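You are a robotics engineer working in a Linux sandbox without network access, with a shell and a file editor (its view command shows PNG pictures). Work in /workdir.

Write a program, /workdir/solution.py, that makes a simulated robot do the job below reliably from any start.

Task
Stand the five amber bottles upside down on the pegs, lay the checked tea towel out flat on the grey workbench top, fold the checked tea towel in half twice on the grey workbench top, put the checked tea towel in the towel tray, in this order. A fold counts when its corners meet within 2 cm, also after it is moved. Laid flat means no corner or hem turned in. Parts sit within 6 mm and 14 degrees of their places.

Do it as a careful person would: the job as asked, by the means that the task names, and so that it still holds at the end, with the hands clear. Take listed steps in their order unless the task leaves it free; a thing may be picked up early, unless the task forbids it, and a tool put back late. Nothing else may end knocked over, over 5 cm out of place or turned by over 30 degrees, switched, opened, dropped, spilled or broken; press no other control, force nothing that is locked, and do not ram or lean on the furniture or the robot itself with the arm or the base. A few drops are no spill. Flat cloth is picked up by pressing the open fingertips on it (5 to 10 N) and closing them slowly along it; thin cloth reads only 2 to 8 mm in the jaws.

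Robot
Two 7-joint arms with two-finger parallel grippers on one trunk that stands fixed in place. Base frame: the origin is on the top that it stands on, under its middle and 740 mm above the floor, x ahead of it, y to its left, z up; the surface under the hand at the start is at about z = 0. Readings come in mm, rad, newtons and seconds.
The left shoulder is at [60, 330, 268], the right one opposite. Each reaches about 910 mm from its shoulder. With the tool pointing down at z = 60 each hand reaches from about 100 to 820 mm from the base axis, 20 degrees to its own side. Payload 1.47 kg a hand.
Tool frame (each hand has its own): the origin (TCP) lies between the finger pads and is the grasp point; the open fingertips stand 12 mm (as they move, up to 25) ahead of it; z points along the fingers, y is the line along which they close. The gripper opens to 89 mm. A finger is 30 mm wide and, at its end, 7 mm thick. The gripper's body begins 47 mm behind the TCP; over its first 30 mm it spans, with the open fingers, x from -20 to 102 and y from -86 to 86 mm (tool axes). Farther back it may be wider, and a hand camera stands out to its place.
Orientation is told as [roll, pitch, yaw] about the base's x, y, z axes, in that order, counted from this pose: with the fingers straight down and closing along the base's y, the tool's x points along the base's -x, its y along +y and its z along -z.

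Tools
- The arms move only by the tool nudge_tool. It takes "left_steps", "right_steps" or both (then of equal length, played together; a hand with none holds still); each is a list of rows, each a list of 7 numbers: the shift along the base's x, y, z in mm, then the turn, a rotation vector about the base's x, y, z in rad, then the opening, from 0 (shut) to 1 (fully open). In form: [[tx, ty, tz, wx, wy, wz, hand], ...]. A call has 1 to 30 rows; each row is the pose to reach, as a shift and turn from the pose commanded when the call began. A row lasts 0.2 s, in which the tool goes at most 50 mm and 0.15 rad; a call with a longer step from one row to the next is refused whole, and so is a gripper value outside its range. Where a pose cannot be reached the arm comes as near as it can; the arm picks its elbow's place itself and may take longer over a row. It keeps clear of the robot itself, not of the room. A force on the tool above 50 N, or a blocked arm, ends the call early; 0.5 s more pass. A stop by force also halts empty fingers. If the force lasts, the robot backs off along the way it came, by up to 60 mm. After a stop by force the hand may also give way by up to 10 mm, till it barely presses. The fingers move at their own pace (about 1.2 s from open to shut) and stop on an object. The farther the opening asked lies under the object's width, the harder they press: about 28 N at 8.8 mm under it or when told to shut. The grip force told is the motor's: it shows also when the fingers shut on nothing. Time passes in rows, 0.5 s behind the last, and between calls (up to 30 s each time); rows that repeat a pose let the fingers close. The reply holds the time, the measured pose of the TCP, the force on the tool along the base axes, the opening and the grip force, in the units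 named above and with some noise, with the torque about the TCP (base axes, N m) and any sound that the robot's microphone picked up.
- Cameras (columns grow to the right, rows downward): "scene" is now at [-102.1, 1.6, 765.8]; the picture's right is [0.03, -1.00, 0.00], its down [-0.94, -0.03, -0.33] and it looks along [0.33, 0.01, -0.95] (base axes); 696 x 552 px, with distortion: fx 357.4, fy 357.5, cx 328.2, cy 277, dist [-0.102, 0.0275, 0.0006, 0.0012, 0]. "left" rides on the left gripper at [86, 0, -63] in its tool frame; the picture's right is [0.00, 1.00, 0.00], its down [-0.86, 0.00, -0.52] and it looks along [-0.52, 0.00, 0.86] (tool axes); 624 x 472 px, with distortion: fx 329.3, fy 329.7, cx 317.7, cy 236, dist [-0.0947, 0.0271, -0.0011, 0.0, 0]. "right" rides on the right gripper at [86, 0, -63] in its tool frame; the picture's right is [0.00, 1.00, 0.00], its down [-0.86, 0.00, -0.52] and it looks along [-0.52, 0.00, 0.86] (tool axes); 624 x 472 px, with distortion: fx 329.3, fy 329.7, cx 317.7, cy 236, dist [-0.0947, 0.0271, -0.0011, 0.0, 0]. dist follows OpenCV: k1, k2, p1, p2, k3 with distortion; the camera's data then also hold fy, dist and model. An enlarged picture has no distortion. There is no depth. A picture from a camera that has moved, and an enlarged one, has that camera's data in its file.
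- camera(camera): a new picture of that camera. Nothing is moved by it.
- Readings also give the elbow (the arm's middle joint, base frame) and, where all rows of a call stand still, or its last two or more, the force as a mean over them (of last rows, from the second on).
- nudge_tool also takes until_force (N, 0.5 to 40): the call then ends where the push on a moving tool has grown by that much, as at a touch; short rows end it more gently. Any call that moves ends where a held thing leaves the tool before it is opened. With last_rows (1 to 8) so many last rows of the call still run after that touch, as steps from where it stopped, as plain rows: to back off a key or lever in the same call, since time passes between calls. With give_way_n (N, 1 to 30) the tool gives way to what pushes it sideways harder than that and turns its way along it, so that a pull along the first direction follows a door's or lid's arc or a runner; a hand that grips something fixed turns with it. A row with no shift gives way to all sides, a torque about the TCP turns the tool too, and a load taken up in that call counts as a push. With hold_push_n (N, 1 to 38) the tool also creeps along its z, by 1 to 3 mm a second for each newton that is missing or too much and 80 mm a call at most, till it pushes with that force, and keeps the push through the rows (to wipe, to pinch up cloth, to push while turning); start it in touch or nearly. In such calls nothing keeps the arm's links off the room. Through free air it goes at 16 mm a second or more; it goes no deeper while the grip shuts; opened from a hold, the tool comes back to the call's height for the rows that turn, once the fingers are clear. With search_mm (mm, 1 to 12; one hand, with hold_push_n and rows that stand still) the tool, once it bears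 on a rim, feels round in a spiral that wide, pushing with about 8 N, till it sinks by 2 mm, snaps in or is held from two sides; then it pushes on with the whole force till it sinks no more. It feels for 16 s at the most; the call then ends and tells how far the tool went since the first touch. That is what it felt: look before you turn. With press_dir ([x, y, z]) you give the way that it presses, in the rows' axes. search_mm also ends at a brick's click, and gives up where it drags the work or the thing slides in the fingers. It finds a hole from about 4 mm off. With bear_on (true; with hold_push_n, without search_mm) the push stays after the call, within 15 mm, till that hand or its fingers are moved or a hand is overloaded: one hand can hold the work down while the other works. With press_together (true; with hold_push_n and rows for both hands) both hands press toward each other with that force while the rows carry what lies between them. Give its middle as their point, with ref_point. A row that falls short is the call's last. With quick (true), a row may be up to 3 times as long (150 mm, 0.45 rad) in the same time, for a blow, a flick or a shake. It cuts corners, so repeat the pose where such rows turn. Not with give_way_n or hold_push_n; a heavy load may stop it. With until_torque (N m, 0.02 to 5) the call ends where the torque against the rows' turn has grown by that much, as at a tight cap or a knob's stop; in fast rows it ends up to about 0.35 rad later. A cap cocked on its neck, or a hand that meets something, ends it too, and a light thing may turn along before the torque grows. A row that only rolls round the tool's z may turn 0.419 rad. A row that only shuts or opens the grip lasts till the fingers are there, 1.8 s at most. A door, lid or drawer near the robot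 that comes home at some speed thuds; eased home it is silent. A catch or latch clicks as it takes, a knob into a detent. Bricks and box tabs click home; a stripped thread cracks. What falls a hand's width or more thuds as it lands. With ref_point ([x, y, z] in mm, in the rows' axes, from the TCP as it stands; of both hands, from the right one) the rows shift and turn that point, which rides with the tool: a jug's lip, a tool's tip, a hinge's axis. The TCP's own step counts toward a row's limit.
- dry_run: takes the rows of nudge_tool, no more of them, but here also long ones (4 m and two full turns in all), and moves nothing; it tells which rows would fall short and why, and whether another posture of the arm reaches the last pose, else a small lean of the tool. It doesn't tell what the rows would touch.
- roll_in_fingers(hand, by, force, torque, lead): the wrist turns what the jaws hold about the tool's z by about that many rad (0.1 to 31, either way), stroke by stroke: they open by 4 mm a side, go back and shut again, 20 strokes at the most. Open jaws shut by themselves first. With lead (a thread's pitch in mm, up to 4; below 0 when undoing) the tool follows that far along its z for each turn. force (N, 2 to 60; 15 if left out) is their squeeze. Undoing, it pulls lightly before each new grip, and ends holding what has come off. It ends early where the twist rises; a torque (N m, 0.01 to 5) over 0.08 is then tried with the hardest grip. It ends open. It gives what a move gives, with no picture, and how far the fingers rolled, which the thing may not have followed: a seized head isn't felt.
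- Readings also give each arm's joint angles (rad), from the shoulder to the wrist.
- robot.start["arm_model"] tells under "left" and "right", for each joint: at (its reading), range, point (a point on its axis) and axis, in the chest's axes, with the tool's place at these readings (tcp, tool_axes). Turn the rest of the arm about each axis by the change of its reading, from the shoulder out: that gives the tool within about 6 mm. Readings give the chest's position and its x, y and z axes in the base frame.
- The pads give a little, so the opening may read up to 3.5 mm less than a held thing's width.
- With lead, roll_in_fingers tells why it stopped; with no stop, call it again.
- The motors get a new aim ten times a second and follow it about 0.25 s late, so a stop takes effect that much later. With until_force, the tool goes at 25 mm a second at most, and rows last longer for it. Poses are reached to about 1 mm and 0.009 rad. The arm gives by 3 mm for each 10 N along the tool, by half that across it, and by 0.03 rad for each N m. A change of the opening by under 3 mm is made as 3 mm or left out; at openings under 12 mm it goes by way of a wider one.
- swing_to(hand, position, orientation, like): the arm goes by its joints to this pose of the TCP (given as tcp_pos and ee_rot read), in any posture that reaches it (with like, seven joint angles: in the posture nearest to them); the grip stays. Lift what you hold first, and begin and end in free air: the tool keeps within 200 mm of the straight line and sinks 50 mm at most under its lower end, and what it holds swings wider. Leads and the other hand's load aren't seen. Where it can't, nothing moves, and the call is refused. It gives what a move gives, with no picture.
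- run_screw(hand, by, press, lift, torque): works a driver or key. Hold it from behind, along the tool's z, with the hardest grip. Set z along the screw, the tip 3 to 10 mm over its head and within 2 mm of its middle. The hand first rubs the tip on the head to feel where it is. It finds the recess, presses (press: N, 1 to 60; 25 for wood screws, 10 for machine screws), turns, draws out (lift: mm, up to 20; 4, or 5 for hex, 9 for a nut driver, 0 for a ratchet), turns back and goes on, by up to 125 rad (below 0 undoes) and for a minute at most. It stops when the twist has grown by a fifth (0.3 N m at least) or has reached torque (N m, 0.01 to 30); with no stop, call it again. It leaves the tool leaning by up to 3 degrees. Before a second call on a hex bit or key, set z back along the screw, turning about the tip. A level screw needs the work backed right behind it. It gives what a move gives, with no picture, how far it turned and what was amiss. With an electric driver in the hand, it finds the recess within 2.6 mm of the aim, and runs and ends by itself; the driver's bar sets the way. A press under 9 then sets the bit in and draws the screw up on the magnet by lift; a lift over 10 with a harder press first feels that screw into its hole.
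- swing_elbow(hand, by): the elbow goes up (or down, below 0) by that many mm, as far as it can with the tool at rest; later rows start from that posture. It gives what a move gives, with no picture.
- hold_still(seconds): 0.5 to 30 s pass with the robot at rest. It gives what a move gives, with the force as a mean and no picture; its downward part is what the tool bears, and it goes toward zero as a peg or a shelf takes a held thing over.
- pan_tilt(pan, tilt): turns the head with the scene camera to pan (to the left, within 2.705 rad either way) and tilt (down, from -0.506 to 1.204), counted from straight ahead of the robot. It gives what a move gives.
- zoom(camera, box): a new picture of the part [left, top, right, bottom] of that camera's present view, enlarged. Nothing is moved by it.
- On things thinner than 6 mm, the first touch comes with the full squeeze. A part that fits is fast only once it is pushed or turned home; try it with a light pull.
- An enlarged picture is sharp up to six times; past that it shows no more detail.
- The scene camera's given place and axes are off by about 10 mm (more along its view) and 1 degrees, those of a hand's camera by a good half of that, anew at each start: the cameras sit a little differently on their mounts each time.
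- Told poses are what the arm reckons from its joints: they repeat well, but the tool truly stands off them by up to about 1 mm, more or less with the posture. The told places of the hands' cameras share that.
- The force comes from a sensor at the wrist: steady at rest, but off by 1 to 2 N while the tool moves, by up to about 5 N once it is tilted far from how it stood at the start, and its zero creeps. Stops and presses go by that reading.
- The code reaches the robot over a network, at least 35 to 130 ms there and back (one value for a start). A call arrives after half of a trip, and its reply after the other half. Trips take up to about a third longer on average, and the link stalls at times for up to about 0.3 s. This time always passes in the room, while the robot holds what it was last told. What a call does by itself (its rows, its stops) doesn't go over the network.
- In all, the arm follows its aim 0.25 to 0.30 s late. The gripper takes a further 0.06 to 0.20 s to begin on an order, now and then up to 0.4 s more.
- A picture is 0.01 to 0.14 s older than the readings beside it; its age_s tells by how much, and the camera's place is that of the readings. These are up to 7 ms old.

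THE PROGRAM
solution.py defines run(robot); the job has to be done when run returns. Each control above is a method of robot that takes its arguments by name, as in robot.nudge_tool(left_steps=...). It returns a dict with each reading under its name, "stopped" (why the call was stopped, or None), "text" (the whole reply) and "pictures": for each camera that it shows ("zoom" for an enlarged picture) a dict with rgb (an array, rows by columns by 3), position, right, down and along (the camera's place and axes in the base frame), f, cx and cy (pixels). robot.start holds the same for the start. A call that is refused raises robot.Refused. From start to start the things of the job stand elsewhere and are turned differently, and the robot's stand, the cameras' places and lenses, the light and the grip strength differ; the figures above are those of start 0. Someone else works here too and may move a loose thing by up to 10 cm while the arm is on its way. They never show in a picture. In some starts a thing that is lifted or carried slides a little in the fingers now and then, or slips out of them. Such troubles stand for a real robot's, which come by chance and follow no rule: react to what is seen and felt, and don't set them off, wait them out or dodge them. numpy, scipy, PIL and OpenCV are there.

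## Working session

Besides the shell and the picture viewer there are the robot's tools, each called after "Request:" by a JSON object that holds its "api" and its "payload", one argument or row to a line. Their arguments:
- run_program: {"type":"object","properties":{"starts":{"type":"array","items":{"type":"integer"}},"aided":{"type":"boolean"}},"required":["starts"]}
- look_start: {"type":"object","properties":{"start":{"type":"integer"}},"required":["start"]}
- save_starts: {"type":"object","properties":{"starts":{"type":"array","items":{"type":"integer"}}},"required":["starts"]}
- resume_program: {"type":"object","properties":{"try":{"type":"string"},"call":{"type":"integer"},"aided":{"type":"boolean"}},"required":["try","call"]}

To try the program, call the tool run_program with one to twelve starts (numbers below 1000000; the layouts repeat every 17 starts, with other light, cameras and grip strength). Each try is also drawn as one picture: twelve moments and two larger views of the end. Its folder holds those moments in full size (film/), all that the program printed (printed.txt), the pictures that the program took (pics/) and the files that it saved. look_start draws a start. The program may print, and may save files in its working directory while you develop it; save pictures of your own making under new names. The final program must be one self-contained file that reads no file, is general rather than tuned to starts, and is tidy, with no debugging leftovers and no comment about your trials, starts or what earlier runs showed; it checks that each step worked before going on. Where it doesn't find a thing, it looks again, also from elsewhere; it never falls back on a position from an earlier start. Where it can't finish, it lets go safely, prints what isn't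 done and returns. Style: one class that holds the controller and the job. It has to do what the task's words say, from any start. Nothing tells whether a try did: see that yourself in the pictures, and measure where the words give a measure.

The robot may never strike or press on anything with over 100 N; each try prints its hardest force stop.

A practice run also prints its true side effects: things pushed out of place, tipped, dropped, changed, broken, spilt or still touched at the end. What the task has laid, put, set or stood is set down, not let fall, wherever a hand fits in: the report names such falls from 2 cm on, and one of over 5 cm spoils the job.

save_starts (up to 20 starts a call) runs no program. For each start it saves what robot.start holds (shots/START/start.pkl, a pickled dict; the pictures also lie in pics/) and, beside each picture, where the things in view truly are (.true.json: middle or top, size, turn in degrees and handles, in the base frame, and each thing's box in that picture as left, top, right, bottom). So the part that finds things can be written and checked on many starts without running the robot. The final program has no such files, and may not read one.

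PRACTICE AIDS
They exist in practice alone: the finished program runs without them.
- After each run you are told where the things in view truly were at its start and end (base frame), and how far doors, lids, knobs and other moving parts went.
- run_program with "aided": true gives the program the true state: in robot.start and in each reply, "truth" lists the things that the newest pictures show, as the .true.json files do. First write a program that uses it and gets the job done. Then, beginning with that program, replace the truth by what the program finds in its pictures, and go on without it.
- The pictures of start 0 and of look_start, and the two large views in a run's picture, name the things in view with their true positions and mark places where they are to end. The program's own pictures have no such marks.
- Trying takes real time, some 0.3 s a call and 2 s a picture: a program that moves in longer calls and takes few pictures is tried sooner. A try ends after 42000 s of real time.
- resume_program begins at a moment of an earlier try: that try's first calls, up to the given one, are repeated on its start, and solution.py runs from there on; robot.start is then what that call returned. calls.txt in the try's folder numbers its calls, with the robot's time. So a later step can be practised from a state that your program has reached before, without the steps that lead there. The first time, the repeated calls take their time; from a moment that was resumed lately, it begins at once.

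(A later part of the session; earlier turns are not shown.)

View /workdir/runs/034_start127/film.png

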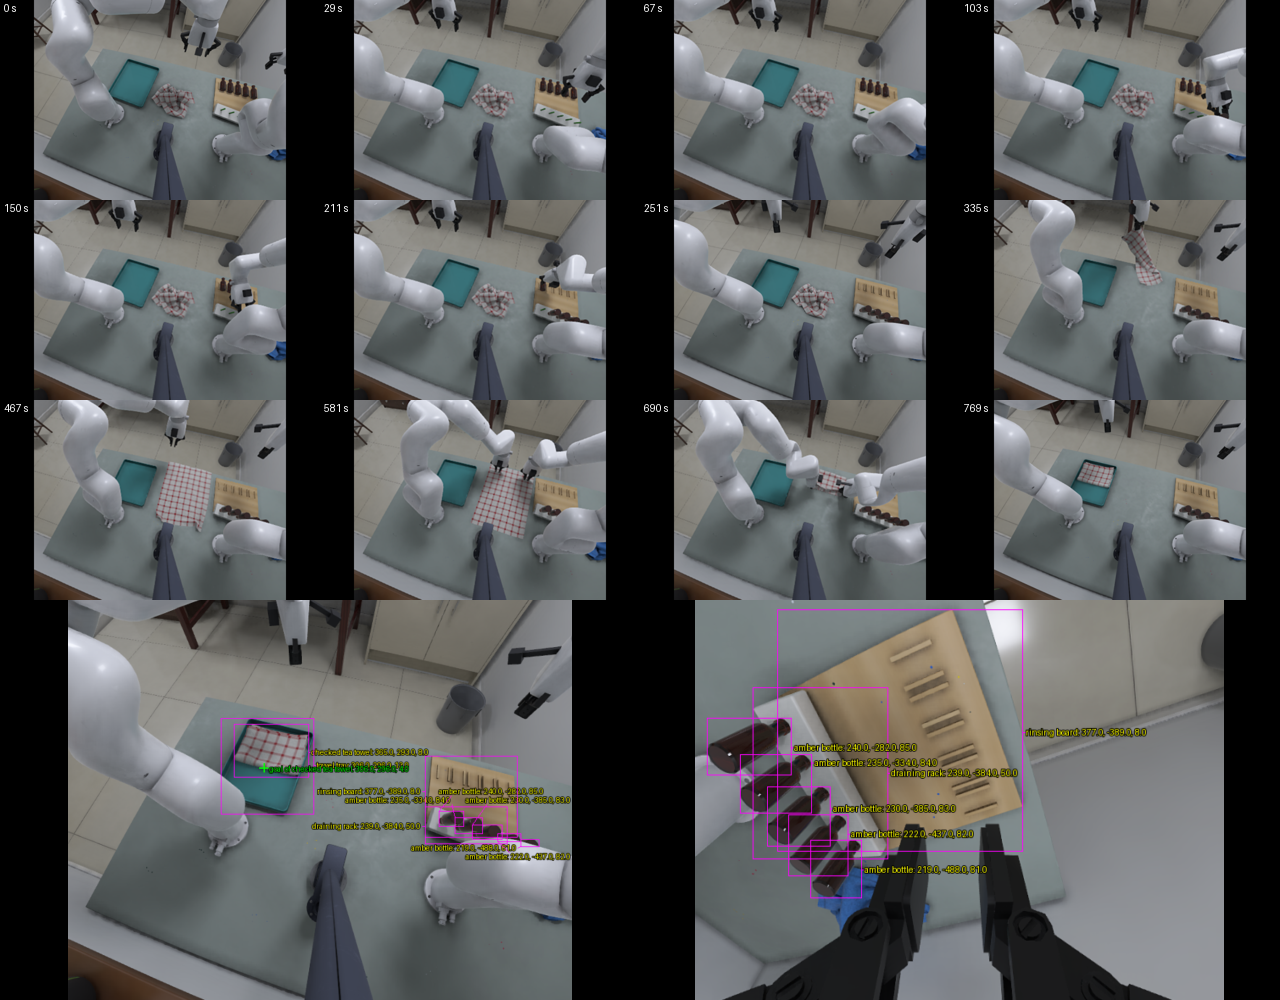

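View /workdir/runs/034_start124/film.png

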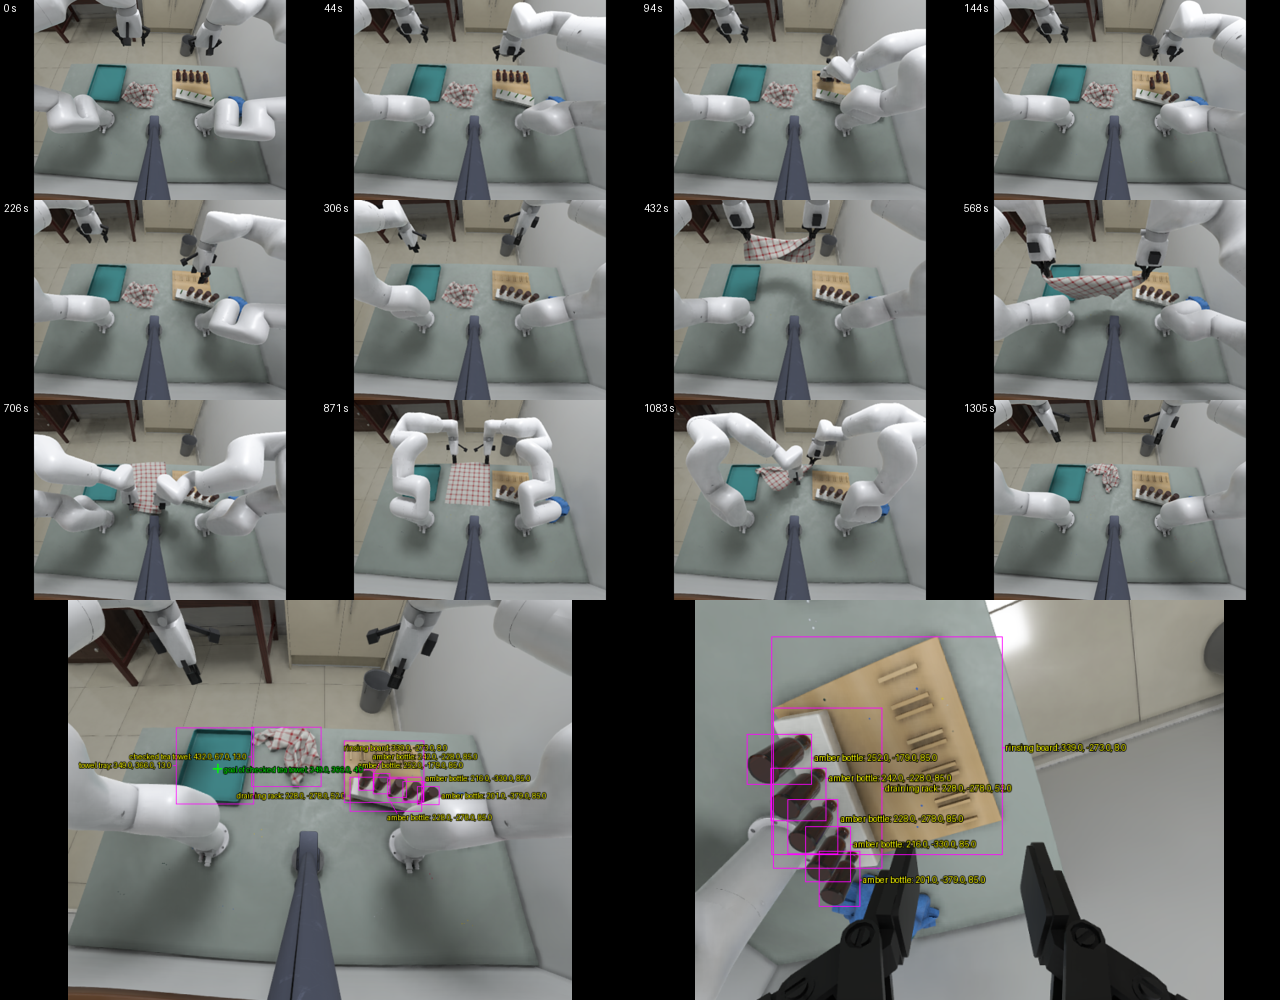

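View /workdir/runs/034_start125/film.png

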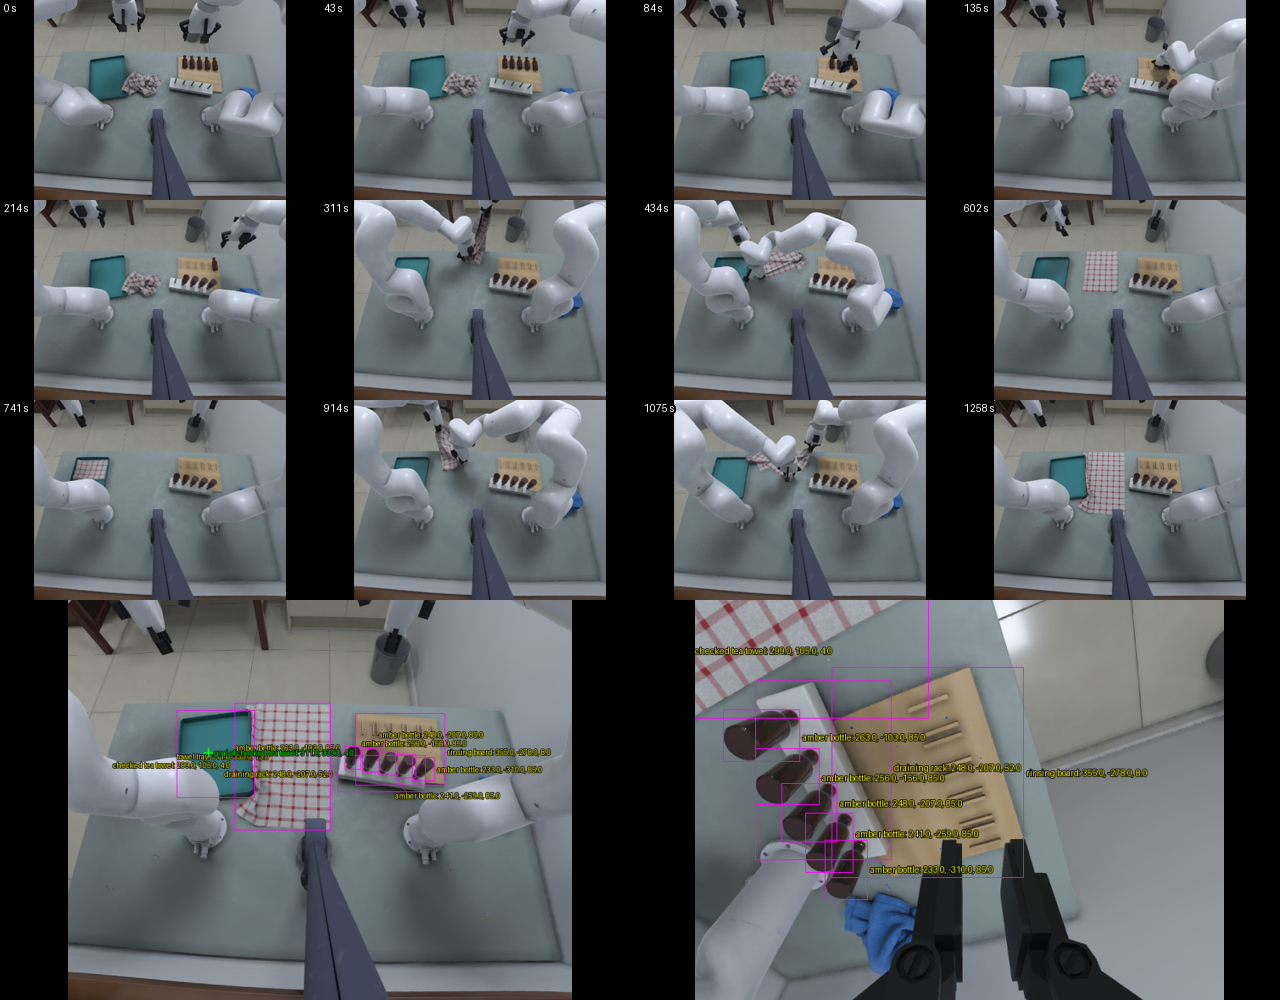

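```bash
cd /workdir; python3 -m py_compile solution.py && echo compiles; grep -c "DEV\|self\.log\|self\.peek\|truth\|pickle" solution.py
```

```text
compiles
0
```

```bash
cd /workdir/runs/034_start125; awk '{print}' calls.txt | grep -n "" | sed -n '362,392p' | cut -c1-150; ls pics | grep -i "zoom.png\|scene.png" | tail -75 | tr '\n' ' '
```

```text
362:362 697.0 s nudge_tool
363:363 699.2 s nudge_tool
364:364 700.4 s nudge_tool
365:365 701.5 s nudge_tool
366:366 703.9 s nudge_tool
367:367 707.8 s nudge_tool
368:368 712.4 s nudge_tool
369:369 714.8 s nudge_tool
370:370 716.5 s nudge_tool
371:371 717.9 s nudge_tool
372:372 719.4 s swing_to
373:373 722.9 s swing_to
374:374 723.0 s zoom
375:375 723.8 s zoom
376:376 724.1 s zoom
377:377 726.8 s swing_to
378:378 728.4 s nudge_tool
379:379 730.0 s nudge_tool
380:380 731.6 s nudge_tool
381:381 736.5 s nudge_tool
382:382 738.0 s nudge_tool
383:383 739.8 s nudge_tool
384:384 741.2 s swing_to
385:385 741.2 s zoom
386:386 742.0 s zoom
387:387 742.4 s zoom
388:388 742.8 s zoom
389:389 743.2 s zoom
390:390 743.6 s zoom
391:391 743.9 s zoom
392:392 746.8 s swing_to
193_zoom.png 194_zoom.png 197_zoom.png 198_zoom.png 208_zoom.png 209_zoom.png 210_zoom.png 220_zoom.png 233_zoom.png 243_zoom.png 251_zoom.png 261_zoom.png 265_zoom.png 274_zoom.png 289_zoom.png 296_zoom.png 303_zoom.png 317_zoom.png 324_zoom.png 331_zoom.png 338_zoom.png 347_zoom.png 348_zoom.png 358_zoom.png 365_zoom.png 372_zoom.png 381_zoom.png 389_zoom.png 390_zoom.png 400_zoom.png 401_zoom.png 407_zoom.png 422_zoom.png 423_zoom.png 424_zoom.png 434_zoom.png 435_zoom.png 436_zoom.png 437_zoom.png 438_zoom.png 439_zoom.png 440_zoom.png 449_zoom.png 452_zoom.png 456_zoom.png 460_zoom.png 468_zoom.png 469_zoom.png 470_zoom.png 480_zoom.png 483_zoom.png 486_zoom.png 498_zoom.png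 501_zoom.png 504_zoom.png 516_zoom.png 526_zoom.png 530_zoom.png 543_zoom.png 544_zoom.png 545_zoom.png 547_zoom.png 557_zoom.png 566_zoom.png 570_zoom.png 583_zoom.png 590_zoom.png 597_zoom.png 601_zoom.png 614_zoom.png 621_zoom.png 628_zoom.png 641_zoom.png 647_zoom.png 657_zoom.png 
```

```bash
cd /workdir && python3 -m py_compile solution.py && echo compiles && wc -l solution.py && grep -n "TIME_LIMIT\|^class \|^def run\|open(" solution.py
```

```text
compiles
1815 solution.py
33:TIME_LIMIT = 39000  # seconds by the clock, after which the robot lets go and tidies up
516:class Job:
522:        self.deadline = time.time() + TIME_LIMIT
1814:def run(robot):
```

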